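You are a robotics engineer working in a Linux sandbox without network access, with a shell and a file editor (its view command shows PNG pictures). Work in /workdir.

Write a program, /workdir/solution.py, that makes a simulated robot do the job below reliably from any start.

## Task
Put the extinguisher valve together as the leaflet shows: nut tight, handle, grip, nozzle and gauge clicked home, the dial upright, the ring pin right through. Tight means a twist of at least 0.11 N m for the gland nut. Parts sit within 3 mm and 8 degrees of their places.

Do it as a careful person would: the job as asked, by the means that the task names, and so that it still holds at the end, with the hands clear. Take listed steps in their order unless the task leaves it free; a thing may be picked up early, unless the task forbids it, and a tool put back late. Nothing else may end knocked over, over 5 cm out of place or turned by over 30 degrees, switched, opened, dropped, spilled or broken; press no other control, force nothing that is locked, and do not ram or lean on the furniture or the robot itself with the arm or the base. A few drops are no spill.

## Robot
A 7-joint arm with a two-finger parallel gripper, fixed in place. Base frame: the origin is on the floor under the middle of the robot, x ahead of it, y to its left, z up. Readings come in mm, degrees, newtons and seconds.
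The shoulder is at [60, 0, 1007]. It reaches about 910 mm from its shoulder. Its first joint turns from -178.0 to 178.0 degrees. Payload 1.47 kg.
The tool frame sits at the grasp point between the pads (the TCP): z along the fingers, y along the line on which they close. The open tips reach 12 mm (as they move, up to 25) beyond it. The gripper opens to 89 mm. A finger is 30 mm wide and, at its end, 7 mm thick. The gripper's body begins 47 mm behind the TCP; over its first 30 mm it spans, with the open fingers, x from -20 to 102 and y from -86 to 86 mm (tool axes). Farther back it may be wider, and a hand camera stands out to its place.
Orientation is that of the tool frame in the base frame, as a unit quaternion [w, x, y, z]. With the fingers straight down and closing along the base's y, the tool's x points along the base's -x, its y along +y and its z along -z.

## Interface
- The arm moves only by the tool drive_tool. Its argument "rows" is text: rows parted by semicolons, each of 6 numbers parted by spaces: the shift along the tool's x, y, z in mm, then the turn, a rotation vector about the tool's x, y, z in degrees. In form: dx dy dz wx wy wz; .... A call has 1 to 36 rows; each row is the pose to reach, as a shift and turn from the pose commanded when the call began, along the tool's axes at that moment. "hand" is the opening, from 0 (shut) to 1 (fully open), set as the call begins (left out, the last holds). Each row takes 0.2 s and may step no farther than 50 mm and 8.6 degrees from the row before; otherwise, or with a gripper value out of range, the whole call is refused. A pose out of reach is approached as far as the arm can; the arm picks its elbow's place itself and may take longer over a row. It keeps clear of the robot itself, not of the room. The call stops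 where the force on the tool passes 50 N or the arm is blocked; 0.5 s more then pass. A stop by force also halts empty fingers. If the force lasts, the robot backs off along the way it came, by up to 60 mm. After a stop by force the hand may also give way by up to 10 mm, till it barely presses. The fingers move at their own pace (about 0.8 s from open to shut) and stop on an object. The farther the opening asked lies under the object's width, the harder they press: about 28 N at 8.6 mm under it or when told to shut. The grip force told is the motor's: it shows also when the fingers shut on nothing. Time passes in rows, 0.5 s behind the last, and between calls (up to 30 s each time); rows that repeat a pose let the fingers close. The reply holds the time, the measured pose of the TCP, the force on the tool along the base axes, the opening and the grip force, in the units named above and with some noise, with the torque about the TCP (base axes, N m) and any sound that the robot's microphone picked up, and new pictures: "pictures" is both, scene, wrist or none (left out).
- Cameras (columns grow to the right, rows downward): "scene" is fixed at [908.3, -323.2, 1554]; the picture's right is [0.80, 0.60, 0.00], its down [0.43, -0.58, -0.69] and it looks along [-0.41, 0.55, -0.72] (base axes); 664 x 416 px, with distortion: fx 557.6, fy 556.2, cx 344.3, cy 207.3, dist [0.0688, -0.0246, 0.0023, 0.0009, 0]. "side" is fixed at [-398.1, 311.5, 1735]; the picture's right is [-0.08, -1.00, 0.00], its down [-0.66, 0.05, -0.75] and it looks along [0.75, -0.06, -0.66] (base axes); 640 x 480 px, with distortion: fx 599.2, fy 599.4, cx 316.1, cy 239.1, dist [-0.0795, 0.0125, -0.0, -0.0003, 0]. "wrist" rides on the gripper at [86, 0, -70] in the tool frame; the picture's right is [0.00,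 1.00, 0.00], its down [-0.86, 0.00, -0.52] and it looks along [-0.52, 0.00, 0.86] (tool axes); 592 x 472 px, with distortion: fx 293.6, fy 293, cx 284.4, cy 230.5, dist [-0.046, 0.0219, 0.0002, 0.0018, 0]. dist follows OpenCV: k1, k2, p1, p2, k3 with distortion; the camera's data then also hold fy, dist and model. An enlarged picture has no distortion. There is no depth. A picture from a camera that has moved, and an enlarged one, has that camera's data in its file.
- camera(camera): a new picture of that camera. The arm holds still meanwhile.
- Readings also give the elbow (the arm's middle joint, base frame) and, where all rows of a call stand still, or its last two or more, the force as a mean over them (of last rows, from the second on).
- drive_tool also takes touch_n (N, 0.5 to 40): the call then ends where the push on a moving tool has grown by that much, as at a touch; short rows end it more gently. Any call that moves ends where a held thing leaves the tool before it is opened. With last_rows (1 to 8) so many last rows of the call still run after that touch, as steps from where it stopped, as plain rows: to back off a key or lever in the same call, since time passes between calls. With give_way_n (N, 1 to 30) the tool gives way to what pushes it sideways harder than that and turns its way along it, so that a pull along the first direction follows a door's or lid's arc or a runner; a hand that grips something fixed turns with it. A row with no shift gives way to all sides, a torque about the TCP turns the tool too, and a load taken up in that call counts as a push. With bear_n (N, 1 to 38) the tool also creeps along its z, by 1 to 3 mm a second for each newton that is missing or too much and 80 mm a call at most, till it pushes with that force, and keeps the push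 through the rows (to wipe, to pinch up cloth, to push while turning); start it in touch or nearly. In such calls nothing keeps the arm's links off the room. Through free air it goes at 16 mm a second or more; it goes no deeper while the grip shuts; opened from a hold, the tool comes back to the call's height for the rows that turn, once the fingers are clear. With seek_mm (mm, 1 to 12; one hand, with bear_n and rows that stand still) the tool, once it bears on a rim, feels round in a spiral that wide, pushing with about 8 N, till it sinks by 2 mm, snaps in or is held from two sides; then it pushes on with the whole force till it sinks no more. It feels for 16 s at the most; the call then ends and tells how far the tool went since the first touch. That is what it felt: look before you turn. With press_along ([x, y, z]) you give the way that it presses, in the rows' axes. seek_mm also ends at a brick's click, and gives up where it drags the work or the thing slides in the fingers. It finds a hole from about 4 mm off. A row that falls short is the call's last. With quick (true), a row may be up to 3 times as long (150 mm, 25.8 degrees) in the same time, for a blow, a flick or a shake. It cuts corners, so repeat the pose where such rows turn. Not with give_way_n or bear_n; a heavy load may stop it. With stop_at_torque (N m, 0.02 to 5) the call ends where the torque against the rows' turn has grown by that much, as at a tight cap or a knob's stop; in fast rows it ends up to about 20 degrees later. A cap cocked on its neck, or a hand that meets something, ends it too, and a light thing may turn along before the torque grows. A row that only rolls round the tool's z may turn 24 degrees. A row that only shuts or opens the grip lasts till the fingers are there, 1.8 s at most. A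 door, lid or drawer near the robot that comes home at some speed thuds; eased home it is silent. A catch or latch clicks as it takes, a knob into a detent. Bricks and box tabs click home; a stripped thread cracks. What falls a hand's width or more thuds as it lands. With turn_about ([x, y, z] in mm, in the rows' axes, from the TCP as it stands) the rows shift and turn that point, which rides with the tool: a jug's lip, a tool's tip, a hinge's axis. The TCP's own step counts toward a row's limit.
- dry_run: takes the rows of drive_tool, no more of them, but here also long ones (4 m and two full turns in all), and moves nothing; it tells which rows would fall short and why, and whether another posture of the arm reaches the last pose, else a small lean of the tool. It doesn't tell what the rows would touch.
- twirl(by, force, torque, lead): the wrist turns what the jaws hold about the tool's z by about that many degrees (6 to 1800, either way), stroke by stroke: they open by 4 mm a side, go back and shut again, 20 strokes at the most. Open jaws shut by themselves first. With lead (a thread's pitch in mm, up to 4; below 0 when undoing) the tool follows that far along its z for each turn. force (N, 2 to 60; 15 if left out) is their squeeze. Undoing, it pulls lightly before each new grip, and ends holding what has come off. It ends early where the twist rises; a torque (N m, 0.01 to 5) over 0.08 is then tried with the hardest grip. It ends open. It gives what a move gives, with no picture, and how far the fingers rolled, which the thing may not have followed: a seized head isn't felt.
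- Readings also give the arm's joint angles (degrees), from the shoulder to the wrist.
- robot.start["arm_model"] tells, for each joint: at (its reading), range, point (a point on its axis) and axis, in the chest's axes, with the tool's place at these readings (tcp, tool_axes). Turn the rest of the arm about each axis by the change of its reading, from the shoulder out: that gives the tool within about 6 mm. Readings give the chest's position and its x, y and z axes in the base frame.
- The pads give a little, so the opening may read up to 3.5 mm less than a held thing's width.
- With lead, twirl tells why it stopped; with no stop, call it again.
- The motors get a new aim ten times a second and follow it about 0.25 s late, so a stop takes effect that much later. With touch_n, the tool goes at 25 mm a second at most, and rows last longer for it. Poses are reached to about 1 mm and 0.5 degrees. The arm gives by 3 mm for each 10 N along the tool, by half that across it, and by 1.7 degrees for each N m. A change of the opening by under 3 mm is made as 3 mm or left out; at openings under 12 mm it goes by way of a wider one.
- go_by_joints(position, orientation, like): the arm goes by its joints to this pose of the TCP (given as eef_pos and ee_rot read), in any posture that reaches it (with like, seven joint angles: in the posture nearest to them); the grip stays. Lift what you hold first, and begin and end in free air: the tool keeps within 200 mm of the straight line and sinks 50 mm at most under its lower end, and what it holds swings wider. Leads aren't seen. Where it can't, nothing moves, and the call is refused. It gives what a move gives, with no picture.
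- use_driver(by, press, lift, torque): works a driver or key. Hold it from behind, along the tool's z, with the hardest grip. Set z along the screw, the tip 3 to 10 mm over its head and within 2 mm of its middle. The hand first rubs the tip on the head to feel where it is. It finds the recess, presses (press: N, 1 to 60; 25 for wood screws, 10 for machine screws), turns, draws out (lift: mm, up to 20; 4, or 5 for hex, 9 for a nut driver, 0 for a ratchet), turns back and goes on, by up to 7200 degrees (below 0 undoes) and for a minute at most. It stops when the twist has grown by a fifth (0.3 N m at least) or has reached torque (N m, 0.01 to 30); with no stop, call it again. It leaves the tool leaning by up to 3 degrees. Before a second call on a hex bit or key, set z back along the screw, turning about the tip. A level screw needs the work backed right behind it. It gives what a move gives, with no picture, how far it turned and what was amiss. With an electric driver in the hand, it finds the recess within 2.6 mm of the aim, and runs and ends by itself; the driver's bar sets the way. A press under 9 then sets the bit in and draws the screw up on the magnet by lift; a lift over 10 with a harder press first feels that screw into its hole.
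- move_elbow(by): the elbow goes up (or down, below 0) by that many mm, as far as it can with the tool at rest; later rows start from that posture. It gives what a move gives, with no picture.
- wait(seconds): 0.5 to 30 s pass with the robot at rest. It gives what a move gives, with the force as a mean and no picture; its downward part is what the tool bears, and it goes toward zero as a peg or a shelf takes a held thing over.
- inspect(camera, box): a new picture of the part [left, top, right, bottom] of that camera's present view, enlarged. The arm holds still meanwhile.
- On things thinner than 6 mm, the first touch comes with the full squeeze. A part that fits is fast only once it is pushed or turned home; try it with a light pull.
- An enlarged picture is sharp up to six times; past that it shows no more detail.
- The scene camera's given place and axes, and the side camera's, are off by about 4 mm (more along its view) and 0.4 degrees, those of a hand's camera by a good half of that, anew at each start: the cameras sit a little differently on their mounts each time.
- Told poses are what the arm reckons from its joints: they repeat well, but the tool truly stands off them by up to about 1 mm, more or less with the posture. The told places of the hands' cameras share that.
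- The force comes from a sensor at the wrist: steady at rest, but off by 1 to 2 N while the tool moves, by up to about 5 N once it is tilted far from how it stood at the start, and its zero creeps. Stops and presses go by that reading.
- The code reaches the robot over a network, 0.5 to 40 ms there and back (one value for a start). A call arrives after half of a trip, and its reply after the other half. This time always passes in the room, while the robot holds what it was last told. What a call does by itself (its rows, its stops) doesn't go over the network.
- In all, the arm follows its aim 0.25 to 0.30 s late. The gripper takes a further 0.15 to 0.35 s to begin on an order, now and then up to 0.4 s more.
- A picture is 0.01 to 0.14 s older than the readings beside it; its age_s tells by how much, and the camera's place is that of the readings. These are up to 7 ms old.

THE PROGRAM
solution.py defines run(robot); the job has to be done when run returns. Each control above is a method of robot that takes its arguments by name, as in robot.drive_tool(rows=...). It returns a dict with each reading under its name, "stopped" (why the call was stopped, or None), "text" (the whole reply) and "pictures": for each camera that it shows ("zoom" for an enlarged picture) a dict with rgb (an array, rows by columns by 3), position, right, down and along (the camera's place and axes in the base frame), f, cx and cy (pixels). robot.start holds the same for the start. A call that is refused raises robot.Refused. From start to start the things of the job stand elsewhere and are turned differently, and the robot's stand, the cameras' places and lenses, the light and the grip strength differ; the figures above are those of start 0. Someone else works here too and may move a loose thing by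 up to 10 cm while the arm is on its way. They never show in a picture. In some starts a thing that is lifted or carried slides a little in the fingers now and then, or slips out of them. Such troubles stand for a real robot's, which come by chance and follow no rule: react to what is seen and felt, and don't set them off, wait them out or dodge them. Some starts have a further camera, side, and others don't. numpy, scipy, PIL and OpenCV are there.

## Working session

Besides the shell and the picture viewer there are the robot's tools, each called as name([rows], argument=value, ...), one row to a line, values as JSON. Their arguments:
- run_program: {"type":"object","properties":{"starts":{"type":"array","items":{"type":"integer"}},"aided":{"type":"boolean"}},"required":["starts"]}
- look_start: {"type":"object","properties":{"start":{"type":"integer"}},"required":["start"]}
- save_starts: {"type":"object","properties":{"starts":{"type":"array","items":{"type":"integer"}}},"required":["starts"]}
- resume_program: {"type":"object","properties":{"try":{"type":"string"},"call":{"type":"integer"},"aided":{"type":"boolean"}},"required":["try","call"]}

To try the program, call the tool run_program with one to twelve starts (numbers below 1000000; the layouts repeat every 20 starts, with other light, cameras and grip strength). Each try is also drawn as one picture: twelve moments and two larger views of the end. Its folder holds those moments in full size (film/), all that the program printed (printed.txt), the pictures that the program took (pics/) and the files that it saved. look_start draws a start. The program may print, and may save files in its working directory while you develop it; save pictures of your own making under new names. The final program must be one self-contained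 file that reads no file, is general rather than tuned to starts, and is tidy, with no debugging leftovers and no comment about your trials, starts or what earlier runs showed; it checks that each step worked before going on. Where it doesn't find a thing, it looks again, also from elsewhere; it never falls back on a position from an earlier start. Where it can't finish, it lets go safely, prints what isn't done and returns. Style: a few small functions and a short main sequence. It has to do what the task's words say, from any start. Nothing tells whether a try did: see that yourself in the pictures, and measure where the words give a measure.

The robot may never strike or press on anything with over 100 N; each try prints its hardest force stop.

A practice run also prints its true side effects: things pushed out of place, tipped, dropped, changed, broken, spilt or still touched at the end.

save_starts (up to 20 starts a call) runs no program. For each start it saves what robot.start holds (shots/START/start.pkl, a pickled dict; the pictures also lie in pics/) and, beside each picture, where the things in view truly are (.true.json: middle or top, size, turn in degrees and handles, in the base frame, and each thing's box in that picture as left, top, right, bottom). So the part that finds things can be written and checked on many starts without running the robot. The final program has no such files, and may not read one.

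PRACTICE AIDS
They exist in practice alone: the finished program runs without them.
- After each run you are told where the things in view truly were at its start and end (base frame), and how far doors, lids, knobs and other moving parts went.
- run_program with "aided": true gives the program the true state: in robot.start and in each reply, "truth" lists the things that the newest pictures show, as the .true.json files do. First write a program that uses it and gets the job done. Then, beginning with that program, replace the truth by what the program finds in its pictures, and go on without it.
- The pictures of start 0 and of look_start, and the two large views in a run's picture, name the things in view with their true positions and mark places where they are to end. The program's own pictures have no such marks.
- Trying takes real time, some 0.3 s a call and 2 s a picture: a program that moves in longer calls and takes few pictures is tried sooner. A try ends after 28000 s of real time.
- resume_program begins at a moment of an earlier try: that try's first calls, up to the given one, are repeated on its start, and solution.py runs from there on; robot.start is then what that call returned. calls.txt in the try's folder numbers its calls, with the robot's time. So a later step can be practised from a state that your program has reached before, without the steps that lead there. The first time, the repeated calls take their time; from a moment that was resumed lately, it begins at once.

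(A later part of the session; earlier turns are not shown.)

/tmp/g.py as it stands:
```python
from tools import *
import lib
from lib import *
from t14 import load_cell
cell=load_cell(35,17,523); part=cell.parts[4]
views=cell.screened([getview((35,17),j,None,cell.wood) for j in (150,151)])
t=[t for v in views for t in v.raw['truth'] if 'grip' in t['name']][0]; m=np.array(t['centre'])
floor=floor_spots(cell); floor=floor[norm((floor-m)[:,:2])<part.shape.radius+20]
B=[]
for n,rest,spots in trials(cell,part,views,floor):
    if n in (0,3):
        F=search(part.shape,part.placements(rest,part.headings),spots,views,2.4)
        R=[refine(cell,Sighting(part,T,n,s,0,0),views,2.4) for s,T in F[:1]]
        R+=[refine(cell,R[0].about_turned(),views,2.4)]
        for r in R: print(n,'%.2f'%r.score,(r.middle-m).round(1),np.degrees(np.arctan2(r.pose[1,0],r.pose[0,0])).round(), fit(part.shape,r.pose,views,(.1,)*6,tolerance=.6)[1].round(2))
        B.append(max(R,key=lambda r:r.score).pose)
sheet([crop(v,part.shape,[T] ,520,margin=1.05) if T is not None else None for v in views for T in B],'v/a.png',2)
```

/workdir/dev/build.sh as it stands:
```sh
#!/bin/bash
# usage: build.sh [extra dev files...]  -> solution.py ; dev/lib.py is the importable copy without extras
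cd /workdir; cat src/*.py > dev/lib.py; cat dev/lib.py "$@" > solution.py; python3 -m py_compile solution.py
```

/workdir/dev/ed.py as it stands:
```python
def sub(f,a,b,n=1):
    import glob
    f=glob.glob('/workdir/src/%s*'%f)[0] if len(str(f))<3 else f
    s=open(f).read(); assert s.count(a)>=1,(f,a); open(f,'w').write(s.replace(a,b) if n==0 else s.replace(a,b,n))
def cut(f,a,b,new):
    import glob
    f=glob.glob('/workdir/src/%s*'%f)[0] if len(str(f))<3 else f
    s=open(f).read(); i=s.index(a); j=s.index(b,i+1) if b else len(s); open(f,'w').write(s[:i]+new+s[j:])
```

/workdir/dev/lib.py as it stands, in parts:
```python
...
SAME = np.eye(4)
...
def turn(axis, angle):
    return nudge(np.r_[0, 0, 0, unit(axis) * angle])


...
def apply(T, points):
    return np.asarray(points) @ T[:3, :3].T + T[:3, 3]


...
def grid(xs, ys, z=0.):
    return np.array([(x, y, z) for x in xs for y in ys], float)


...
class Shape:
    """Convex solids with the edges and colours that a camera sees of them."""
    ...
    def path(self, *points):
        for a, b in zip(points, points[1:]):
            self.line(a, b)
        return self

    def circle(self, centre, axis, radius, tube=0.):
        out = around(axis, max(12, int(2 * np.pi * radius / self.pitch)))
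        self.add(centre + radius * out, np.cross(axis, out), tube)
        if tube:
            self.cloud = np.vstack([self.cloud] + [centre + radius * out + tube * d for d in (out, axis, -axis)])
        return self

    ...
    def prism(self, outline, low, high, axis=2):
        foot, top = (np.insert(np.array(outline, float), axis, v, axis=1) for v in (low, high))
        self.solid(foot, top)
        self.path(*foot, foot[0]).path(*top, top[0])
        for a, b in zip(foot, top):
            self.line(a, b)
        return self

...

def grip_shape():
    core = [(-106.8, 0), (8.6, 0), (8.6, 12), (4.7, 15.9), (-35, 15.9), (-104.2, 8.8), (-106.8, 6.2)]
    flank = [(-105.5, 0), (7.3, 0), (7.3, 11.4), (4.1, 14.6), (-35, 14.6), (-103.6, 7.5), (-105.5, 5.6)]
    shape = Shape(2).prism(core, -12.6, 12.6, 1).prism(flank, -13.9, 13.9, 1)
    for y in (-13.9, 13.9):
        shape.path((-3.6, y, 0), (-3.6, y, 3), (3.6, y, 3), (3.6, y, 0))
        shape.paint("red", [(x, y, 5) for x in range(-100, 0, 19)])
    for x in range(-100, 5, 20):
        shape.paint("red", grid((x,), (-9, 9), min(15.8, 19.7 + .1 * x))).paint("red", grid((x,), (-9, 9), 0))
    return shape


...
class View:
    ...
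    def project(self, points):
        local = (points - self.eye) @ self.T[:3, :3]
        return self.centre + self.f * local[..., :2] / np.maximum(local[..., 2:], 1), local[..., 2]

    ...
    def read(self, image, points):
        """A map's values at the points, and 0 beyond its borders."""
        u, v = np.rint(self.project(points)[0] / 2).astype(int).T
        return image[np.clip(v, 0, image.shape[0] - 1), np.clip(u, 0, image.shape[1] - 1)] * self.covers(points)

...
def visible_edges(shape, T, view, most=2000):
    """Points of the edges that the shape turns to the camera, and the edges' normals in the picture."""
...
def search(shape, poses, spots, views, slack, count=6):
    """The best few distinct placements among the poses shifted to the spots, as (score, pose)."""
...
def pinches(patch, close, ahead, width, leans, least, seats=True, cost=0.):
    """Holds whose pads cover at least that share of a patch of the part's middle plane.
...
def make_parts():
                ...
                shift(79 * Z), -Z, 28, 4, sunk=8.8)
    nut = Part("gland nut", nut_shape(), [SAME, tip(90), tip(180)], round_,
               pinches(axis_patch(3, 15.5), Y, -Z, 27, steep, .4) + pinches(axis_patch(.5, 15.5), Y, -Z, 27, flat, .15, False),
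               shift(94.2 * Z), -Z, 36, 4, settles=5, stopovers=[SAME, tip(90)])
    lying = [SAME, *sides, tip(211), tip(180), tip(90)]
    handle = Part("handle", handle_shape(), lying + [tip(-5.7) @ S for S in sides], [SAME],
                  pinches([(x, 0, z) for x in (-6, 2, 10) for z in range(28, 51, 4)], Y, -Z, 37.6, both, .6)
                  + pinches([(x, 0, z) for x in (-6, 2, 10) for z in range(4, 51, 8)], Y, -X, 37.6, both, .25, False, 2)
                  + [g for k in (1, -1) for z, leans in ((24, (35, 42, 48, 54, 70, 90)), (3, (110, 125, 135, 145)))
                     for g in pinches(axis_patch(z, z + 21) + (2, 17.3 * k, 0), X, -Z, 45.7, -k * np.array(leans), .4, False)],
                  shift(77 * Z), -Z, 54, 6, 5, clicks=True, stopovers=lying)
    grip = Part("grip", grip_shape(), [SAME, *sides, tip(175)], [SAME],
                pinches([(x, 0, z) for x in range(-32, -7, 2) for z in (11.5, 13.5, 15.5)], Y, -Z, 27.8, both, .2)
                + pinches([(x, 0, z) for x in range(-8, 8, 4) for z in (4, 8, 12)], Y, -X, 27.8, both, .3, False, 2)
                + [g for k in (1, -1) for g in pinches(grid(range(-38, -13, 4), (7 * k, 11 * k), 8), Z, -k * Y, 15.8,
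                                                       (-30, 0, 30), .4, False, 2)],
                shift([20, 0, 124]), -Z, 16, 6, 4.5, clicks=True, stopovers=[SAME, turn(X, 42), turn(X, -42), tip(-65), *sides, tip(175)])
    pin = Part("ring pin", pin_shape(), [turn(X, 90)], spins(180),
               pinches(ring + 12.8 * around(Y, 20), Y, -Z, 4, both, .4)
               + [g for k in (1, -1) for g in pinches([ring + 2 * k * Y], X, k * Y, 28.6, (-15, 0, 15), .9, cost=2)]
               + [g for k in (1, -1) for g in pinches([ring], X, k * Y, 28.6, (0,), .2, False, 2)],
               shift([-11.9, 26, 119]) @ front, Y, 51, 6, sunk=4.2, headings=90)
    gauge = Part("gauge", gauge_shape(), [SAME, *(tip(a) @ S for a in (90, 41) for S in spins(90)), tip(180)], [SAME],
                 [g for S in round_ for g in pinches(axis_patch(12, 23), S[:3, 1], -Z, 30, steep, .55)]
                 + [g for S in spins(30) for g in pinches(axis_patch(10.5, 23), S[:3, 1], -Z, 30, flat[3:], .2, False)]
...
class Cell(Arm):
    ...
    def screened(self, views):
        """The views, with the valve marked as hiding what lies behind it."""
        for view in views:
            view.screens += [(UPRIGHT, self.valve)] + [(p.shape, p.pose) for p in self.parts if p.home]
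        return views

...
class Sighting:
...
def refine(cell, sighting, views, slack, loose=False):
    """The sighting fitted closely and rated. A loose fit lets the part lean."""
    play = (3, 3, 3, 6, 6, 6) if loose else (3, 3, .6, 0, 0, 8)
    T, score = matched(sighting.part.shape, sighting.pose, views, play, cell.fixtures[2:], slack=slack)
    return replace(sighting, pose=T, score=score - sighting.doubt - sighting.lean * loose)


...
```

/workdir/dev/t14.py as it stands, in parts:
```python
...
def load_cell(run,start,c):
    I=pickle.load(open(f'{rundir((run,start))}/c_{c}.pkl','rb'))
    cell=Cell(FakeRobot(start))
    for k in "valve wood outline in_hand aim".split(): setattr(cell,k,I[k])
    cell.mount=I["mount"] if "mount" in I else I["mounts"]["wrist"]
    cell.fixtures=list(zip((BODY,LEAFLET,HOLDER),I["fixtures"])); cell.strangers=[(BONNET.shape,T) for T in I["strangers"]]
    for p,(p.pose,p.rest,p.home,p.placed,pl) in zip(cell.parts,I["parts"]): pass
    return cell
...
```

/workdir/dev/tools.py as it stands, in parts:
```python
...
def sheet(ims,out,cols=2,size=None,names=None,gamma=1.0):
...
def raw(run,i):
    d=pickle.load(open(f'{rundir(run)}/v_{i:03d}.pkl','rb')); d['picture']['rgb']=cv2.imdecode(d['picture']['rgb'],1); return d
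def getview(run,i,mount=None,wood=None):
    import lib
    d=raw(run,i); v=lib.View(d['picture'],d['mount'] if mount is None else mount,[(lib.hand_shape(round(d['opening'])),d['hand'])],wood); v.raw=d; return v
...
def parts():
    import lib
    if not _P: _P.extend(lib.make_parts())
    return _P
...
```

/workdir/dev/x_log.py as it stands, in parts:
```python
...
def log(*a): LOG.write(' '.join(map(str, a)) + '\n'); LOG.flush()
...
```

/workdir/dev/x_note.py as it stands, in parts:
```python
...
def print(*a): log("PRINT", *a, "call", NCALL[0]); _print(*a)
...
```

View /workdir/v/a.png

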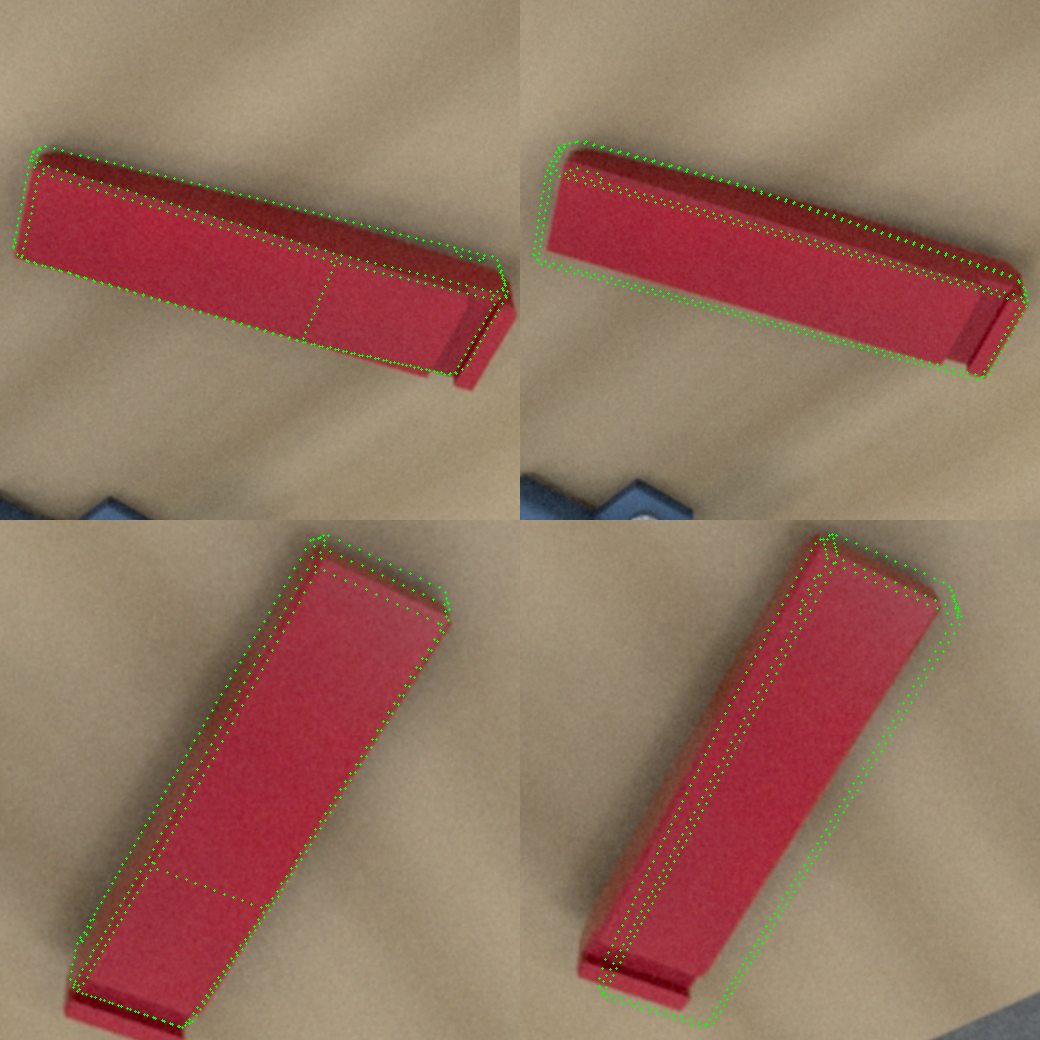

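```bash
cd /workdir; cat > /tmp/e.py <<'EOF'
from ed import *
sub(5,'''grip_shape(), [SAME, *sides, tip(175)], [SAME],''','''grip_shape(), [SAME, *sides, tip(185.8)], [SAME],''')
sub(5,'''tip(-65), *sides, tip(175)])''','''tip(-65), *sides, tip(185.8)])''')
sub(2,'''    for y in (-13.9, 13.9):
        shape.path((-3.6, y, 0), (-3.6, y, 3), (3.6, y, 3), (3.6, y, 0))
''','''    for y in (-13.9, 13.9):
        x = 3.6 * np.sign(y)
        shape.path((x, -y, 0), (x, y, 0), (x, y, 3), (-x, y, 3), (-x, y, 0))
''')
sub(5,'''                  + [g for k in (1, -1) for z, leans in ((24,''','''                  + [g for k in (1, -1) for g in pinches(grid(range(-56, -35, 4), (0, 3 * k, 6 * k), 5), Z, -k * Y, 9.3,
                                                         (-40, -20, 0, 20, 40), .6, False, 2)]
                  + [g for k in (1, -1) for z, leans in ((24,''')
EOF
dev/py /tmp/e.py; bash dev/build.sh dev/x_log.py dev/x_note.py dev/x_drop.py; dev/py /tmp/g.py;  NOPRIOR=1 dev/py dev/t16.py 35 17 523 150 4 | cut -c1-300; dev/py dev/t16.py 35 17 523 150 4 | cut -c1-300;  cat dev/t23.py; dev/py dev/t23.py 35 0 421 3 | tail -2 | cut -c1-300
```

```text
0 0.85 [-1.5 -1.3  0.9] 72.0 0.77
0 0.67 [-0.9 -0.4  0.9] -107.0 0.53
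3 0.84 [-1.   0.1 -0.7] 72.0 0.75
3 0.64 [-1.1 -0.4 -0.8] -107.0 0.51
{'name': 'squeeze grip', 'centre': [326.0, 304.0, 757.0], 'size': [116.0, 28.0, 16.0], 'yaw': 72.0, 'tilt': 175, 'foot_top_z': [744.0, 770.0]}
grip 0 0.85 [-1.5 -1.3  0.9] tilt 0.0
{'name': 'squeeze grip', 'centre': [326.0, 304.0, 757.0], 'size': [116.0, 28.0, 16.0], 'yaw': 72.0, 'tilt': 175, 'foot_top_z': [744.0, 770.0]}
grip 0 0.85 [-1.5 -1.3  0.9] tilt 0.0
"""t23.py RUN START CHECKPOINT PART: replay choose_plan"""
from tools import *
from lib import *
from t14 import load_cell
from t11 import desc
import time
run,start,c,pi=map(int,sys.argv[1:5])
cell=load_cell(run,start,c); p=cell.parts[pi]
print('pose',apply(inv(cell.valve),apply(p.pose,p.shape.middle)).round(0),'axis',(p.pose[:3,2]@cell.valve[:3,:3]).round(2),'r',norm((p.pose[:3,3]-cell.chain.shoulder)[:2]).round(),'bottom',round(bottom(p.shape,p.pose)-cell.table,1),'shoulder',apply(inv(cell.valve),cell.chain.shoulder).round())
print([(apply(inv(cell.valve),apply(T,s.middle)).round(0).tolist()) for s,T in cell.things(p) if norm(apply(T,s.middle)-p.pose[:3,3])<200])
here=Site(cell,p,p.pose)
ok=[(round(float((g.costs+here.rate(n).min(0)).min()),1),int(angle((p.pose@g.grasp)[:3,2],-Z)),int(angle(g.grasp[:3,2],-Z)),int(angle((p.pose@g.grasp)[:3,1],Z))) for n,g in enumerate(p.holds) if np.isfinite(here.rate(n)).any()]
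print(len(p.holds),np.isfinite(here.strain).any(1).sum(),sorted(ok)[:12])
t=time.time()
try: print(desc(choose_plan(cell,p)),time.time()-t)
except Trouble as e: print(e)
112 2 [(4.7, 40, 90, 89), (10.7, 40, 90, 90)]
12.8(40,40) 3.0102105140686035
```

View /workdir/v/a.png

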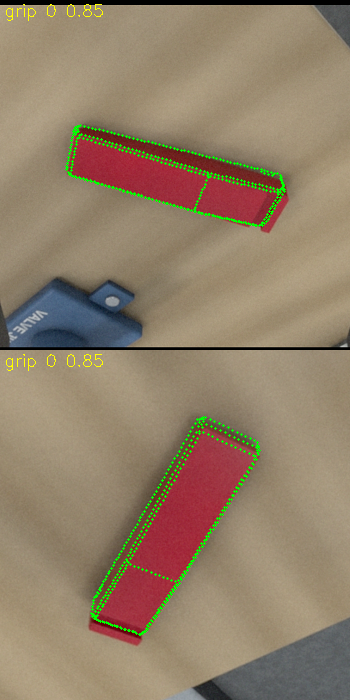

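```bash
cd /workdir; cat >> /tmp/g.py <<'EOF'
import cv2
ims=[]
for v in views:
    for c in (apply(B[1],(0,0,8)),apply(B[1],(-100,0,4))):
        uv=v.project(c[None])[0][0]; k=5.
        im=cv2.warpAffine(v.rgb,np.array([[k,0,250-k*uv[0]],[0,k,250-k*uv[1]]]),(500,500),flags=cv2.INTER_CUBIC);im=(255*(im/255.)**.6).astype(np.uint8)
        p,_=visible_edges(part.shape,B[1],v)
        for u,w in (v.project(p)[0]-uv)*k+250: cv2.circle(im,(int(u),int(w)),2,(0,255,0),-1)
        ims.append(im)
sheet(ims,'v/b.png',2)
EOF
dev/py /tmp/g.py > /dev/null
```

```text
(no output)
```

View /workdir/v/b.png

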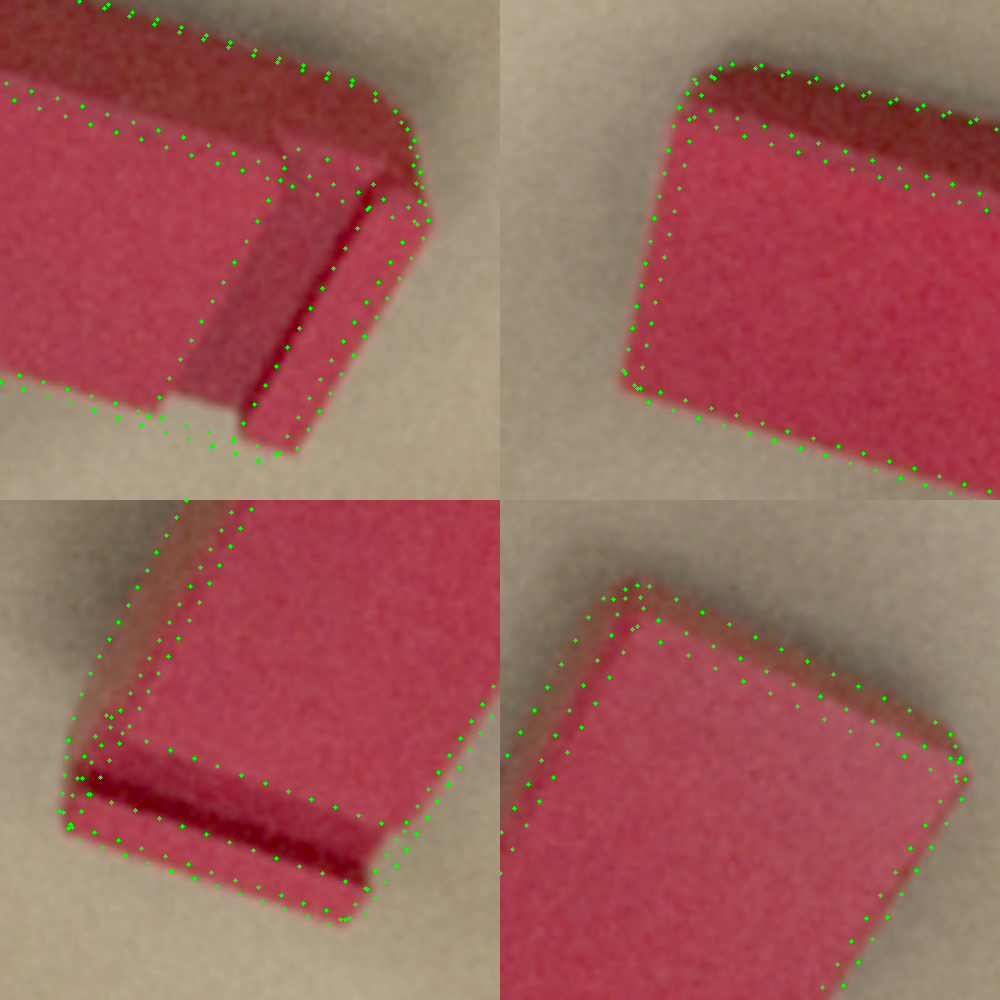

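```bash
cd /workdir; cat > /tmp/h.py <<'EOF'
# grip hypothesis comparison on logged close-ups
from tools import *
import lib, re
from lib import *
from t14 import load_cell
import sys
cases=[]
for d in sorted(glob.glob('/workdir/runs/03[1345]_start*')):
    run,start=map(int,re.findall(r'(\d+)_start(\d+)',d)[0]); L=open(d+'/log.txt').read().split('\n'); pics=[];cp=None;n=0
    for l in L:
        m=re.search(r'\[picture (\d+)\]',l)
        if m: pics.append(int(m[1]))
        if l.startswith('CHECKPOINT'): cp=int(l.split()[-1])
        if l.startswith('PLAN grip') and n<(4 if (run,start)==(35,17) else 2): cases.append((run,start,cp,pics[-2:])); n+=1
k=int(sys.argv[1]) if sys.argv[1:] else 0
for run,start,cp,pics in cases[k::2]:
    cell=load_cell(run,start,cp); part=cell.parts[4]
    views=cell.screened([getview((run,start),j,None,cell.wood) for j in pics])
    t=[t for v in views for t in v.raw['truth'] if 'grip' in t['name']][0]; m=np.array(t['centre'])
    if 30<t.get('tilt',0)<150: continue
    out=[]
    for n in (0,3):
        R=turn(Z,t['yaw'])@part.rests[n]; R=R if abs(np.degrees(np.arctan2(R[1,0],R[0,0]))-t['yaw'])<5 else turn(Z,180)@R
        spot=m*[1,1,0]+cell.table*Z-apply(R,part.shape.middle)*[1,1,0]
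        F=search(part.shape,[R,turn(Z,1)@R,turn(Z,-1)@R],spot+grid(range(-9,10,3),range(-9,10,3)),views,2.4)
        r=refine(cell,Sighting(part,F[0][1],n,0,0,0),views,2.4); out.append(r.score)
    print('%d/%d:%s %.2f %.2f'%(run,start,'UP' if t.get('tilt',0)<30 else 'DOWN',*out),end=' | ',flush=True)
EOF
(dev/py /tmp/h.py 0 > /tmp/o0 & dev/py /tmp/h.py 1 > /tmp/o1; wait; cat /tmp/o0 /tmp/o1); echo; cp src/2_models.py /tmp/2_models.py; cat > /tmp/e.py <<'EOF'
from ed import *
cut(2,"    core = [(-106.8, 0)","    for y in (-13.9, 13.9):",'''    core = [(-103, 3), (5, 3), (8.6, 12), (4.7, 15.9), (-35, 15.9), (-104.2, 8.8), (-106.8, 6.2)]
    flank = [(-106.6, 0), (8.4, 0), (8.2, 11), (4.1, 14.6), (-35, 14.6), (-103.6, 7.5), (-106.3, 5.2)]
    shape = Shape(2).prism(core, -12.6, 12.6, 1).prism(flank, -13.9, 13.9, 1)
''')
EOF
dev/py /tmp/e.py; bash dev/build.sh dev/x_log.py dev/x_note.py dev/x_drop.py; (dev/py /tmp/h.py 0 > /tmp/o0 & dev/py /tmp/h.py 1 > /tmp/o1; wait; cat /tmp/o0 /tmp/o1)
```

```text
31/10:UP 0.89 0.75 | 31/11:UP 0.90 0.73 | 31/4:UP 0.90 0.72 | 31/8:UP 0.94 0.72 | 33/1:UP 0.86 0.75 | 33/15:UP 0.89 0.72 | 33/16:UP 0.87 0.74 | 33/19:UP 0.91 0.76 | 34/0:UP 0.94 0.73 | 34/2:UP 0.86 0.74 | 34/37:UP 0.84 0.73 | 35/16:UP 0.87 0.73 | 35/17:UP 0.89 0.77 | 35/17:DOWN 0.79 0.81 | 35/2:UP 0.89 0.74 | 35/3:UP 0.85 0.62 | 35/5:UP 0.91 0.75 | 31/11:UP 0.87 0.72 | 31/4:UP 0.89 0.74 | 31/6:UP 0.88 0.73 | 31/9:UP 0.89 0.73 | 33/1:UP 0.91 0.72 | 33/16:UP 0.94 0.70 | 33/19:UP 0.92 0.73 | 34/0:UP 0.89 0.76 | 34/2:UP 0.91 0.73 | 34/37:UP 0.89 0.79 | 35/16:UP 0.93 0.73 | 35/17:DOWN 0.83 0.84 | 35/17:DOWN 0.78 0.73 | 35/2:UP 0.90 0.75 | 35/5:UP 0.91 0.76 | 
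31/10:UP 0.90 0.80 | 31/11:UP 0.91 0.82 | 31/4:UP 0.91 0.77 | 31/8:UP 0.95 0.80 | 33/1:UP 0.84 0.79 | 33/15:UP 0.89 0.76 | 33/16:UP 0.87 0.78 | 33/19:UP 0.91 0.82 | 34/0:UP 0.95 0.77 | 34/2:UP 0.86 0.79 | 34/37:UP 0.84 0.79 | 35/16:UP 0.87 0.78 | 35/17:UP 0.89 0.82 | 35/17:DOWN 0.80 0.93 | 35/2:UP 0.85 0.82 | 35/3:UP 0.85 0.71 | 35/5:UP 0.90 0.82 | 31/11:UP 0.87 0.77 | 31/4:UP 0.90 0.76 | 31/6:UP 0.87 0.80 | 31/9:UP 0.90 0.81 | 33/1:UP 0.92 0.78 | 33/16:UP 0.93 0.77 | 33/19:UP 0.93 0.79 | 34/0:UP 0.90 0.79 | 34/2:UP 0.92 0.78 | 34/37:UP 0.89 0.81 | 35/16:UP 0.94 0.77 | 35/17:DOWN 0.83 0.93 | 35/17:DOWN 0.79 0.94 | 35/2:UP 0.91 0.82 | 35/5:UP 0.89 0.82 | 
```

```bash
cd /workdir; cat > /tmp/e.py <<'EOF'
from ed import *
sub(5,"grip_shape(), [SAME, *sides, tip(185.8)], [SAME],","grip_shape(), [SAME, tip(185.8), *sides], [SAME],")
sub(2,"shape.path((x, -y, 0), (x, y, 0), (x, y, 3), (-x, y, 3), (-x, y, 0))","shape.path((x, y, 0), (x, -y, 0), (x, y, 0), (x, y, 3), (-x, y, 3), (-x, y, 0))")
sub(2,"def grip_shape():\n",'def grip_shape():\n    """The notch\'s edges count double, since they tell which side is up."""\n')
EOF
dev/py /tmp/e.py; sed -i 's/for n in (0,3)/for n in (0,1)/' /tmp/h.py; bash dev/build.sh dev/x_log.py dev/x_note.py dev/x_drop.py; (dev/py /tmp/h.py 0 > /tmp/o0 & dev/py /tmp/h.py 1 > /tmp/o1; wait; cat /tmp/o0 /tmp/o1); echo; dev/py dev/t16.py 35 17 523 150 4 | cut -c1-100; (dev/py dev/t12.py 17 grip > /tmp/o0 & dev/py dev/t12.py 0 handle > /tmp/o1; wait; cat /tmp/o0 /tmp/o1)
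```

```text
31/10:UP 0.90 0.78 | 31/11:UP 0.91 0.80 | 31/4:UP 0.91 0.68 | 31/8:UP 0.95 0.79 | 33/1:UP 0.84 0.71 | 33/15:UP 0.89 0.74 | 33/16:UP 0.87 0.77 | 33/19:UP 0.91 0.80 | 34/0:UP 0.95 0.76 | 34/2:UP 0.89 0.77 | 34/37:UP 0.84 0.76 | 35/16:UP 0.87 0.75 | 35/17:UP 0.89 0.81 | 35/17:DOWN 0.80 0.93 | 35/2:UP 0.88 0.77 | 35/3:UP 0.85 0.69 | 35/5:UP 0.90 0.80 | 31/11:UP 0.87 0.74 | 31/4:UP 0.90 0.74 | 31/6:UP 0.87 0.78 | 31/9:UP 0.89 0.78 | 33/1:UP 0.91 0.77 | 33/16:UP 0.93 0.73 | 33/19:UP 0.93 0.72 | 34/0:UP 0.90 0.74 | 34/2:UP 0.92 0.75 | 34/37:UP 0.89 0.77 | 35/16:UP 0.94 0.70 | 35/17:DOWN 0.83 0.93 | 35/17:DOWN 0.79 0.93 | 35/2:UP 0.91 0.80 | 35/5:UP 0.91 0.80 | 
{'name': 'squeeze grip', 'centre': [326.0, 304.0, 757.0], 'size': [116.0, 28.0, 16.0], 'yaw': 72.0, 
grip 1 0.89 [-1.   0.5 -0.8] tilt 174.2
grip 0  || 1.9(0,0) || 2.5(0,0) 0s
grip 1  || 18.4(24,24)>r1 9.3(54,55)>r0 fall 1.9(0,0) || 17.1(24,85)>r0 fall 1.9(0,0) 19s
grip 2  || 7.8(0,48)>r0 fall 2.0(0,0) || 8.7(0,48)>r0 fall 2.0(0,0) 6s
grip 3  || 8.4(0,48)>r0 fall 2.0(0,0) || 8.0(0,48)>r0 fall 2.0(0,0) 9s
handle 0  || 0.5(0,0) || 0.5(0,0) 0s
handle 1  || 6.1(20,69)>r0 0.5(0,0) || 4.4(54,35)>r0 0.5(0,0) 3s
handle 2  || 9.4(0,0)>r2 4.3(55,35)>r0 0.5(0,0) || 9.4(0,0)>r2 4.3(55,35)>r0 0.5(0,0) 12s
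handle 3  || 14.9(72,20)>r2 4.3(55,35)>r0 0.5(0,0) || 19.2(45,55)>r1 4.5(55,35)>r0 0.5(0,0) 10s
handle 4  || 16.3(69,20)>r1 4.4(55,35)>r0 0.5(0,0) || 18.3(54,35)>r2 4.4(55,35)>r0 0.5(0,0) 11s
handle 5  || 2.1(59,29) || 10.9(49,40)>r2 4.4(55,35)>r0 0.5(0,0) 6s
handle 6  || 6.2(36,54)>r0 0.5(0,0) || 4.8(55,35)>r0 0.5(0,0) 3s
handle 7  || 4.7(55,35)>r0 0.5(0,0) || 9.4(5,0)>r2 4.3(55,35)>r0 0.5(0,0) 7s
```

```bash
cd /workdir; for s in 16 3 17; do echo "== $s"; grep -E -B4 "PRINT.*(held up|no longer|not gripped)" runs/035_start$s/log.txt | cut -c1-175; done
```

```text
== 16
  REFUSED 352 go_by_joints was refused: it found no way there; nothing moved from q [102.8  33.4   4.   78.9 -46.7  91.2 -88.1] {'position': array([ -58.38,  581.16, 1045.  ])
    353 [drive] t=743.4 r=744 [-67.3  41.6 231. ] w 46.1 F [ 0.3 -0.6 -0.5] | [-47.  71. 197.] 129/-66.0 tool [-7.  33.7 35.1]   
    354 [drive] t=744.7 r=746 [-83.3  41.6 242.4] w 46.1 F [ 0.3 -0.8 -0.7] | [-64.  68. 205.] 121/-54.0 tool [-6.6 33.9 35.5]   
    355 [drive] t=746.0 r=747 [-92.6  42.6 247.7] w 46.1 F [-0.5 -1.  -1.1] | [-73.  67. 210.] 116/-49.0 tool [-6.7 33.3 35.1]  stopped in row 3: the arm was blocked (arm near
PRINT the hand was held up on its way; trying again call 355
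--
    438 [go_by] t=901.4 r=889 [  11.7 -123.4  129.2] w 36.8 F [0.1 0.4 0. ] | [  31. -102.    8.] 0/-133.0   [('stops so far', 1)]
    439 [drive] t=903.9 r=890 [  11.7 -124.3   82.2] w 36.8 F [0.2 0.3 0.2] | [  90. -107.    8.] 0/-139.0   [('stops so far', 1)]
    440 [picture 107]
  pregrasp grip p107 0.03 moved [ 0. -0.  0.] turn [-0. -0. -0.] err [58.8 -4.8  0.3] tilt 0/0
PRINT the grip is no longer where it was; trying again call 440
--
    672 [drive] t=1316.6 r=1229 [291.3 127.6 234.3] w 30.0 F [-0.1 -0.1 -0.5] | [291. 132. 210.] 0/-132.0 tool [ 8.6 -0.1 22.7]   [('stops so far', 1)]
    673 [go_by] t=1319.0 r=1231 [  2.2  74.4 239.5] w 30.0 F [-0.  -0.1 -0.3] | [ 15.  77. 219.] 41/-83.0 tool [ 7.9 -0.  22.8]   [('stops so far', 1)]
    674 [go_by] t=1320.6 r=1232 [-193.   -77.3  232.8] w 30.0 F [ 0.2 -0.3 -0.5] | [-179.  -61.  222.] 74/-32.0 tool [ 8.3  0.7 22.5]   [('stops so far', 1)]
    675 [drive] t=1322.2 r=1233 [-193.8  -76.2  142. ] w 30.0 F [-0.3 -0.2 -0.7] | [-180.  -60.  132.] 74/-32.0 tool [ 8.7  0.3 21.8]   [('out of reach, approached as far as t
PRINT the hand was held up on its way; trying again call 675
== 3
    444 [go_by] t=916.1 r=873 [-181.9   -0.5  128.8] w 46.8 F [ 0.5  0.  -0.2] | [-160.  -28.   26.] 0/38.0   
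    445 [drive] t=918.1 r=874 [-180.4   -0.2   91.3] w 46.8 F [ 0.3  0.  -0.1] | [-180.   23.   26.] 0/37.0   
    446 [picture 111]
  pregrasp handle p111 0.16 moved [0.1 0.1 0. ] turn [ 0.  -0.  -0.2] err [-19.7  50.6  -0.6] tilt 0/0
PRINT the handle is no longer where it was; trying again call 446
== 17
    115 [drive] t=203.2 r=287 [ 65.8 115.3  42.7] w 22.7 F [-1.3 -0.8  0.1] | [109. 126.   7.] 90/-124.0   
    116 [drive] t=206.0 r=288 [ 90.5 121.   28.1] w 22.7 F [-1.5 -1.1  0.1] | [149. 160.   7.] 90/-117.0   
    117 [drive] t=207.2 r=289 [ 90.5 121.   28.1] w 0.0 F [-1.4 -1.   0.1] | [149. 160.   7.] 90/-117.0   
    118 [drive] t=208.6 r=290 [ 90.4 121.1  28.1] w 22.7 F [-1.4 -1.   0.1] | [149. 160.   7.] 90/-117.0   
PRINT the spring was not gripped properly; trying again call 118
```

```bash
cd /workdir; for s in 2 3 5 16; do echo "== $s"; grep -E "^PLAN|DRAG|DROPPED|^  (left|pressed|tips)" runs/035_start$s/log.txt | sed -n '/PLAN ring/,$p' | sed -E 's/ call [0-9]+//; s/ at \[.*//; s/^PLAN //; s/ +/ /g' | tr '\n' ';' | cut -c1-1100; echo; done
```

```text
== 2
ring pin rest 0 SEAT 2.6 w 4 tilts [16, 89];DROPPED ring pin [-187. -13. 2.] 90;ring pin rest 0 STOPOVER 20.1 w 28.6 tilts [0, 0];ring pin rest 0 SEAT 6.2 w 28.6 tilts [0, 0]; left -0.7 ;gauge rest 0 SEAT 2.6 w 30 tilts [15, 77];DROPPED gauge [-126. 119. 15.] 90;gauge rest 0 STOPOVER 11.5 w 30 tilts [29, 30];gauge rest 4 STOPOVER 6.1 w 30 tilts [59, 30];gauge rest 0 SEAT 1.6 w 30 tilts [14, 79]; left 0.6 ; pressed -3.8 ; tips at -0.3 ;nozzle rest 0 SEAT 3.1 w 19.4 tilts [15, 20];DROPPED nozzle [-147. -54. 9.] 86;nozzle rest 0 SEAT 3.3 w 19.4 tilts [40, 45]; left 6.3 ; pressed -0.7 clicked;

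== 3
ring pin rest 0 SEAT 4.0 w 4 tilts [28, 90];DROPPED ring pin [-101. 72. 1.] 90; DRAG clicked;ring pin rest 0 STOPOVER 26.6 w 28.6 tilts [0, 0];ring pin rest 0 SEAT 7.0 w 28.6 tilts [0, 0]; left -0.9 ;gauge rest 0 SEAT 3.3 w 30 tilts [30, 69];DROPPED gauge [177. 79. 14.] 90;gauge rest 4 STOPOVER 13.0 w 16 tilts [15, 15];gauge rest 0 STOPOVER 7.0 w 30 tilts [59, 30];gauge rest 0 SEAT 2.4 w 30 tilts [37, 72]; left 8.1 ; left 1.7 ; pressed 0.5 clicked;nozzle rest 0 SEAT 3.1 w 19.4 tilts [15, 20];DROPPED nozzle [-153. 112. 8.] 86;nozzle rest 0 SEAT 4.0 w 19.4 tilts [0, 15]; left 6.9 ; left 8.0 ; left 6.0 ; pressed -1.7 clicked;

== 5
ring pin rest 0 SEAT 3.8 w 4 tilts [28, 89];DROPPED ring pin [-212. -77. 2.] 90;ring pin rest 0 STOPOVER 20.1 w 28.6 tilts [0, 0];ring pin rest 0 SEAT 4.3 w 28.6 tilts [0, 0]; left -0.9 ;gauge rest 0 SEAT 2.5 w 30 tilts [37, 64];DROPPED gauge [ 15. -130. 12.] 180;gauge rest 0 STOPOVER 29.0 w 30 tilts [29, 60];gauge rest 2 STOPOVER 6.7 w 30 tilts [60, 30];gauge rest 0 SEAT 2.2 w 30 tilts [38, 72]; left 6.9 ; left 1.6 ; pressed -4.4 ; tips at 1.0 ;nozzle rest 0 SEAT 2.9 w 19.4 tilts [40, 45];DROPPED nozzle [-83. 96. 9.] 86;nozzle rest 0 SEAT 2.7 w 19.4 tilts [40, 45]; left 6.9 ; left 5.6 ; pressed -2.6 clicked;

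== 16
ring pin rest 0 SEAT 3.8 w 4 tilts [17, 89];DROPPED ring pin [-37. -89. 2.] 90;ring pin rest 0 STOPOVER 20.1 w 28.6 tilts [0, 0];ring pin rest 0 SEAT 7.4 w 28.6 tilts [0, 0]; left 44.5 ; left -1.5 ;gauge rest 0 SEAT 2.4 w 30 tilts [29, 69];gauge rest 0 SEAT 2.3 w 30 tilts [38, 64]; left 7.6 ; left 1.4 ; pressed -4.4 ; tips at 0.5 ;nozzle rest 0 SEAT 2.6 w 19.4 tilts [40, 44];DROPPED nozzle [ 43. -101. 27.] 0;nozzle rest 0 SEAT 1.8 w 19.4 tilts [44, 44]; left 7.4 ; left 6.4 ; pressed -0.6 clicked;
```

```bash
cd /workdir; for s in 2 3 5 16; do echo "== $s $(grep -c snap runs/035_start$s/log.txt) snaps: $(grep snap runs/035_start$s/log.txt | awk '{print $1}' | tr '\n' ' ') pops $(grep -c pop runs/035_start$s/log.txt)"; done; grep -A14 "tips at" runs/035_start5/log.txt | tail -15 | cut -c1-150; python3 dev/odd.py 35 2 3 5 16 | cut -c1-200 | head -20
```

```text
== 2 4 snaps: 529 669 968 1073  pops 0
== 3 4 snaps: 476 613 917 1041  pops 0
== 5 4 snaps: 439 527 821 941  pops 0
== 16 4 snaps: 424 529 749 854  pops 0
  tips at 1.0  call 814
    815 [drive] t=1573.2 r=1440 [  2.  -74.   61.5] w 0.0 F [ 0.3 -6.6 -0.5] | [ -0. -33.  61.] 90/-45.0   
    816 [drive] t=1574.4 r=1441 [  2.2 -73.8  61.6] w 0.0 F [ -0.6 -10.3  -0.7] | [ -0. -33.  61.] 90/-45.0   
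    817 [drive] t=1575.5 r=1442 [  2.3 -73.5  61.7] w 0.0 F [ -0.6 -15.7  -0.5] | [ -0. -33.  61.] 90/-45.0   
    818 [drive] t=1576.7 r=1443 [  2.2 -73.5  61.7] w 0.0 F [ -0.6 -19.2   0.3] | [ -0. -33.  61.] 90/-45.0   
    819 [drive] t=1577.8 r=1444 [  2.3 -73.1  61.6] w 0.0 F [ -1.1 -23.3   0.1] | [ -0. -33.  61.] 90/-45.0   
    820 [drive] t=1579.0 r=1445 [  2.3 -73.   61.7] w 0.0 F [ -0.9 -28.9   0.2] | [ -0. -33.  61.] 90/-45.0   
    821 [drive] t=1580.1 r=1446 [  2.2 -71.9  62.1] w 0.0 F [ -1.1 -32.7   0.7] | [ -0. -32.  61.] 90/-45.0 snap  
    822 [drive] t=1580.8 r=1447 [  2.3 -72.6  62. ] w 0.0 F [ 1.  -4.4  0.9] | [ -0. -32.  61.] 90/-45.0   
    823 [drive] t=1581.6 r=1447 [  1.9 -87.1  61.3] w 8.0 F [ 0.4 -1.  -1.1] | [ -0. -32.  61.] 90/-45.0  stopped in row 2: the held thing left the to
    824 [drive] t=1583.7 r=1448 [  1.2 -87.6 242.1] w 8.0 F [ 0.2 -1.3 -1.1] | [ -0. -32.  61.] 90/-45.0   
    825 [go_by] t=1585.8 r=1449 [ -80.6 -175.1  152.2] w 8.0 F [ 0.4 -0.2 -0.9] | [ -0. -32.  61.] 90/-45.0   
    826 [go_by] t=1587.8 r=1450 [-80.9 -78.1 229.6] w 8.0 F [ 0.8 -1.1 -1.6] | [ -0. -32.  61.] 90/-45.0   
    827 [drive] t=1589.1 r=1451 [-81.2 -77.7 133.4] w 8.0 F [ 0.2 -1.1 -1.4] | [ -0. -32.  61.] 90/-45.0   
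    828 [picture 201]
== 035_start2
  PRINT the spring slipped out of the fingers call 76
  final spring p25 0.23 moved [-0.3 -1.5 0.] turn [0.2 0.4 0.] err [-158.8 -67.4 -69.3] tilt 90/0
  PLAN spring rest 1 SEAT 8.4 w 14 tilts [45, 45] at [-158. -70. 6.] call 111
  inhand spring p41 0.63 moved [-0. -0.1 -0.7] turn [0. -0.1 -0.] err [-0.5 0.3 -0.2] tilt 178/0
  left 4.2 call 130 spring
  final spring p42 0.74 moved [-0.2 -0.8 0.3] turn [0.4 -0.4 0.] err [-0.1 1.1 -0.6] tilt 180/1
  HEARD 159 [go_by] t=288.9  thud
  PRINT the stem slipped out of the fingers call 159
  final stem p47 0.26 moved [1. -0.2 -0.3] turn [-0.2 0.3 0.] err [-82.3 -65.6 -94.] tilt 98/0
  DRAG call 198
  PLAN stem rest 1 STOPOVER 15.8 w 15.8 tilts [8, 8] at [-95. -43. 7.] call 216
  PLAN stem rest 0 SEAT 8.6 w 8 tilts [59, 38] at [20. 119. 7.] call 245
  PRINT the gland nut slipped out of the fingers call 294
  final nut p76 0.31 moved [-2. -0.1 0.5] turn [0.8 0.1 0.] err [89.8 90.5 -90.] tilt 0/1
  final nut p94 0.91 moved [0. 0. 4.2] turn [0.1 0. -0.] err [-0.3 1.7 1.3] tilt 0/0
  REFUSED 384 go_by_joints was refused: it found no way there; nothing moved from q [68.8 44.8 -25.1 70.6 -23.7 104.4 129.9] {'position': array([460.32,
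  PRINT the handle slipped out of the fingers call 400
  PLAN handle rest 0 STOPOVER 11.5 w 45.7 tilts [5, 0] at [-101. 126. 17.] call 434
  inhand handle p115 0.64 moved [-0. -0.1 -0.2] turn [-0.2 0. 0.1] err [-1.4 1.4 1.7] tilt 86/90
```

```bash
cd /workdir
bash dev/build.sh dev/x_log.py dev/x_note.py; dev/py dev/mock.py 1 7 12 14 18; grep -c DROPPED solution.py
```

```text
1 11111111 256 calls 15s
7 11111111 255 calls 26s
12 11111111 284 calls 37s
14 11111111 243 calls 15s
18 11111111 228 calls 15s
0
```

run_program(starts=[41,47,52,53,54,58], aided=true)

```text
start 41: the program ran to its end; ended at 800 s after 432 calls; force stops 0; side effects: none; picture: runs/036_start41/film.png
truly, at the start (base frame, mm): valve spring middle [704.0, -18.0, 780.0], turned 93.0 degrees; valve stem middle [735.0, 194.0, 772.0], turned 18.0 degrees; ring pin middle [750.0, 78.0, 791.0], turned -46.0 degrees; gland nut middle [540.0, 121.0, 758.0], turned 66.0 degrees; carrying handle middle [563.0, 392.0, 769.0], turned -38.0 degrees; squeeze grip middle [440.0, 273.0, 758.0], turned -137.0 degrees; pressure gauge middle [851.0, 130.0, 762.0], turned -174.0 degrees; nozzle middle [747.0, -10.0, 786.0], turned 134.0 degrees
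truly, at the end (base frame, mm): valve spring middle [617.0, 213.0, 826.0], turned 95.0 degrees; valve stem middle [617.0, 213.0, 851.0], turned 33.0 degrees; ring pin middle [600.0, 214.0, 870.0], turned 135.0 degrees; gland nut middle [617.0, 214.0, 848.0], turned 101.0 degrees; carrying handle middle [594.0, 237.0, 855.0], turned -45.0 degrees; squeeze grip middle [595.0, 235.0, 882.0], turned -45.0 degrees; pressure gauge middle [594.0, 191.0, 811.0], turned -45.0 degrees; nozzle middle [651.0, 179.0, 811.0], turned 44.0 degrees

start 47: the program ran to its end; ended at 970 s after 499 calls; force stops 0; side effects: none; picture: runs/036_start47/film.png
truly, at the start (base frame, mm): valve spring middle [684.0, 73.0, 762.0], turned -56.0 degrees; valve stem middle [567.0, -89.0, 772.0], turned 57.0 degrees; ring pin middle [543.0, 144.0, 791.0], turned -54.0 degrees; gland nut middle [392.0, 144.0, 758.0], turned -129.0 degrees; carrying handle middle [370.0, 377.0, 769.0], turned 95.0 degrees; squeeze grip middle [252.0, 306.0, 758.0], turned 2.0 degrees; pressure gauge middle [630.0, 219.0, 762.0], turned 129.0 degrees; nozzle middle [550.0, 22.0, 759.0], turned -57.0 degrees; valve parts holder middle [510.0, 83.0, 762.0], turned -54.0 degrees
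truly, at the end (base frame, mm): valve spring middle [440.0, 248.0, 826.0], turned -12.0 degrees; ring pin middle [424.0, 250.0, 870.0], turned -44.0 degrees; gland nut middle [440.0, 249.0, 848.0], turned -114.0 degrees; carrying handle middle [417.0, 272.0, 855.0], turned -45.0 degrees; squeeze grip middle [419.0, 270.0, 882.0], turned -45.0 degrees; pressure gauge middle [417.0, 226.0, 811.0], turned -45.0 degrees; nozzle middle [474.0, 215.0, 811.0], turned -134.0 degrees; valve parts holder middle [510.0, 83.0, 763.0], turned -54.0 degrees
the ring pin slipped out of the fingers; trying again

start 52: the program ran to its end; ended at 1056 s after 531 calls; force stops 0; side effects: none; picture: runs/036_start52/film.png
truly, at the start (base frame, mm): valve spring middle [471.0, 189.0, 757.0], turned -45.0 degrees; valve stem middle [470.0, 165.0, 772.0], turned -97.0 degrees; ring pin middle [635.0, 185.0, 791.0], turned -47.0 degrees; gland nut middle [441.0, 98.0, 758.0], turned 35.0 degrees; carrying handle middle [418.0, 376.0, 769.0], turned 149.0 degrees; squeeze grip middle [365.0, 203.0, 758.0], turned -52.0 degrees; pressure gauge middle [770.0, 144.0, 762.0], turned 68.0 degrees; nozzle middle [624.0, 37.0, 759.0], turned -83.0 degrees
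truly, at the end (base frame, mm): valve spring middle [510.0, 250.0, 826.0], turned -65.0 degrees; valve stem middle [511.0, 249.0, 851.0], turned -82.0 degrees; ring pin middle [494.0, 250.0, 870.0], turned -45.0 degrees; gland nut middle [511.0, 249.0, 848.0], turned 65.0 degrees; carrying handle middle [488.0, 272.0, 855.0], turned -45.0 degrees; squeeze grip middle [489.0, 270.0, 882.0], turned -45.0 degrees; pressure gauge middle [488.0, 226.0, 811.0], turned -45.0 degrees; nozzle middle [545.0, 214.0, 810.0], turned -124.0 degrees

start 53: the program ran to its end; ended at 1218 s after 620 calls; force stops 0; side effects: none; picture: runs/036_start53/film.png
truly, at the start (base frame, mm): valve spring middle [581.0, 83.0, 762.0], turned 171.0 degrees; valve stem middle [607.0, 130.0, 772.0], turned -45.0 degrees; ring pin middle [737.0, 158.0, 791.0], turned -38.0 degrees; gland nut middle [393.0, 197.0, 758.0], turned -26.0 degrees; carrying handle middle [485.0, 372.0, 769.0], turned -43.0 degrees; squeeze grip middle [353.0, 327.0, 758.0], turned -147.0 degrees; pressure gauge middle [812.0, 74.0, 765.0], turned 60.0 degrees; nozzle middle [782.0, 42.0, 759.0], turned 99.0 degrees
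truly, at the end (base frame, mm): valve spring middle [581.0, 250.0, 826.0], turned 157.0 degrees; valve stem middle [581.0, 249.0, 851.0], turned -29.0 degrees; ring pin middle [565.0, 250.0, 870.0], turned 134.0 degrees; gland nut middle [581.0, 249.0, 848.0], turned -19.0 degrees; carrying handle middle [559.0, 272.0, 855.0], turned -46.0 degrees; squeeze grip middle [560.0, 270.0, 882.0], turned -46.0 degrees; pressure gauge middle [559.0, 226.0, 811.0], turned -45.0 degrees; nozzle middle [615.0, 214.0, 810.0], turned -109.0 degrees
the spring slipped out of the fingers; trying again
the handle is no longer where it was; trying again

start 54: the program ran to its end; ended at 1125 s after 598 calls; force stops 0; side effects: none; picture: runs/036_start54/film.png
truly, at the start (base frame, mm): valve spring middle [496.0, 23.0, 762.0], turned -156.0 degrees; valve stem middle [537.0, 350.0, 772.0], turned -60.0 degrees; ring pin middle [577.0, 245.0, 791.0], turned -30.0 degrees; gland nut middle [389.0, 350.0, 758.0], turned 155.0 degrees; carrying handle middle [434.0, 451.0, 769.0], turned 114.0 degrees; squeeze grip middle [275.0, 321.0, 758.0], turned 29.0 degrees; pressure gauge middle [629.0, 212.0, 772.0], turned -30.0 degrees; nozzle middle [601.0, 27.0, 759.0], turned -49.0 degrees; valve parts holder middle [573.0, 176.0, 762.0], turned -30.0 degrees; tap bonnet middle [716.0, 16.0, 759.0], turned 135.0 degrees; tap bonnet middle [765.0, 65.0, 759.0], turned 135.0 degrees; tap plunger middle [769.0, -23.0, 773.0], turned 135.0 degrees
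truly, at the end (base frame, mm): valve spring middle [476.0, 284.0, 826.0], turned -151.0 degrees; valve stem middle [475.0, 284.0, 851.0], turned -69.0 degrees; ring pin middle [459.0, 285.0, 870.0], turned -45.0 degrees; gland nut middle [475.0, 284.0, 848.0], turned 161.0 degrees; carrying handle middle [452.0, 307.0, 855.0], turned -45.0 degrees; squeeze grip middle [454.0, 306.0, 882.0], turned -45.0 degrees; pressure gauge middle [453.0, 262.0, 811.0], turned -45.0 degrees; nozzle middle [509.0, 250.0, 811.0], turned 47.0 degrees; valve parts holder middle [573.0, 176.0, 762.0], turned -30.0 degrees; tap bonnet middle [716.0, 16.0, 759.0], turned 135.0 degrees; tap bonnet middle [765.0, 65.0, 759.0], turned 135.0 degrees; tap plunger middle [769.0, -23.0, 773.0], turned 135.0 degrees
the spring is no longer where it was; trying again
the handle slipped out of the fingers; trying again
the grip slipped out of the fingers; trying again
the nozzle has slid too far in the fingers; trying again

start 58: the program ran to its end; ended at 827 s after 450 calls; force stops 0; side effects: none; picture: runs/036_start58/film.png
truly, at the start (base frame, mm): valve spring middle [355.0, -175.0, 762.0], turned -48.0 degrees; valve stem middle [353.0, -266.0, 772.0], turned -156.0 degrees; ring pin middle [446.0, -407.0, 791.0], turned -101.0 degrees; gland nut middle [305.0, -223.0, 758.0], turned 161.0 degrees; carrying handle middle [512.0, -134.0, 769.0], turned 104.0 degrees; squeeze grip middle [372.0, -67.0, 758.0], turned 164.0 degrees; pressure gauge middle [439.0, -539.0, 762.0], turned -86.0 degrees; nozzle middle [373.0, -455.0, 786.0], turned 79.0 degrees; valve parts holder middle [379.0, -425.0, 762.0], turned -101.0 degrees
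truly, at the end (base frame, mm): valve spring middle [437.0, -235.0, 826.0], turned -40.0 degrees; valve stem middle [437.0, -235.0, 851.0], turned -127.0 degrees; ring pin middle [426.0, -223.0, 870.0], turned -90.0 degrees; gland nut middle [437.0, -235.0, 848.0], turned -149.0 degrees; carrying handle middle [437.0, -202.0, 855.0], turned -90.0 degrees; squeeze grip middle [437.0, -205.0, 882.0], turned -90.0 degrees; pressure gauge middle [405.0, -235.0, 811.0], turned -90.0 degrees; nozzle middle [436.0, -284.0, 812.0], turned 176.0 degrees; valve parts holder middle [379.0, -425.0, 762.0], turned -101.0 degrees
no free way was found; trying again
```

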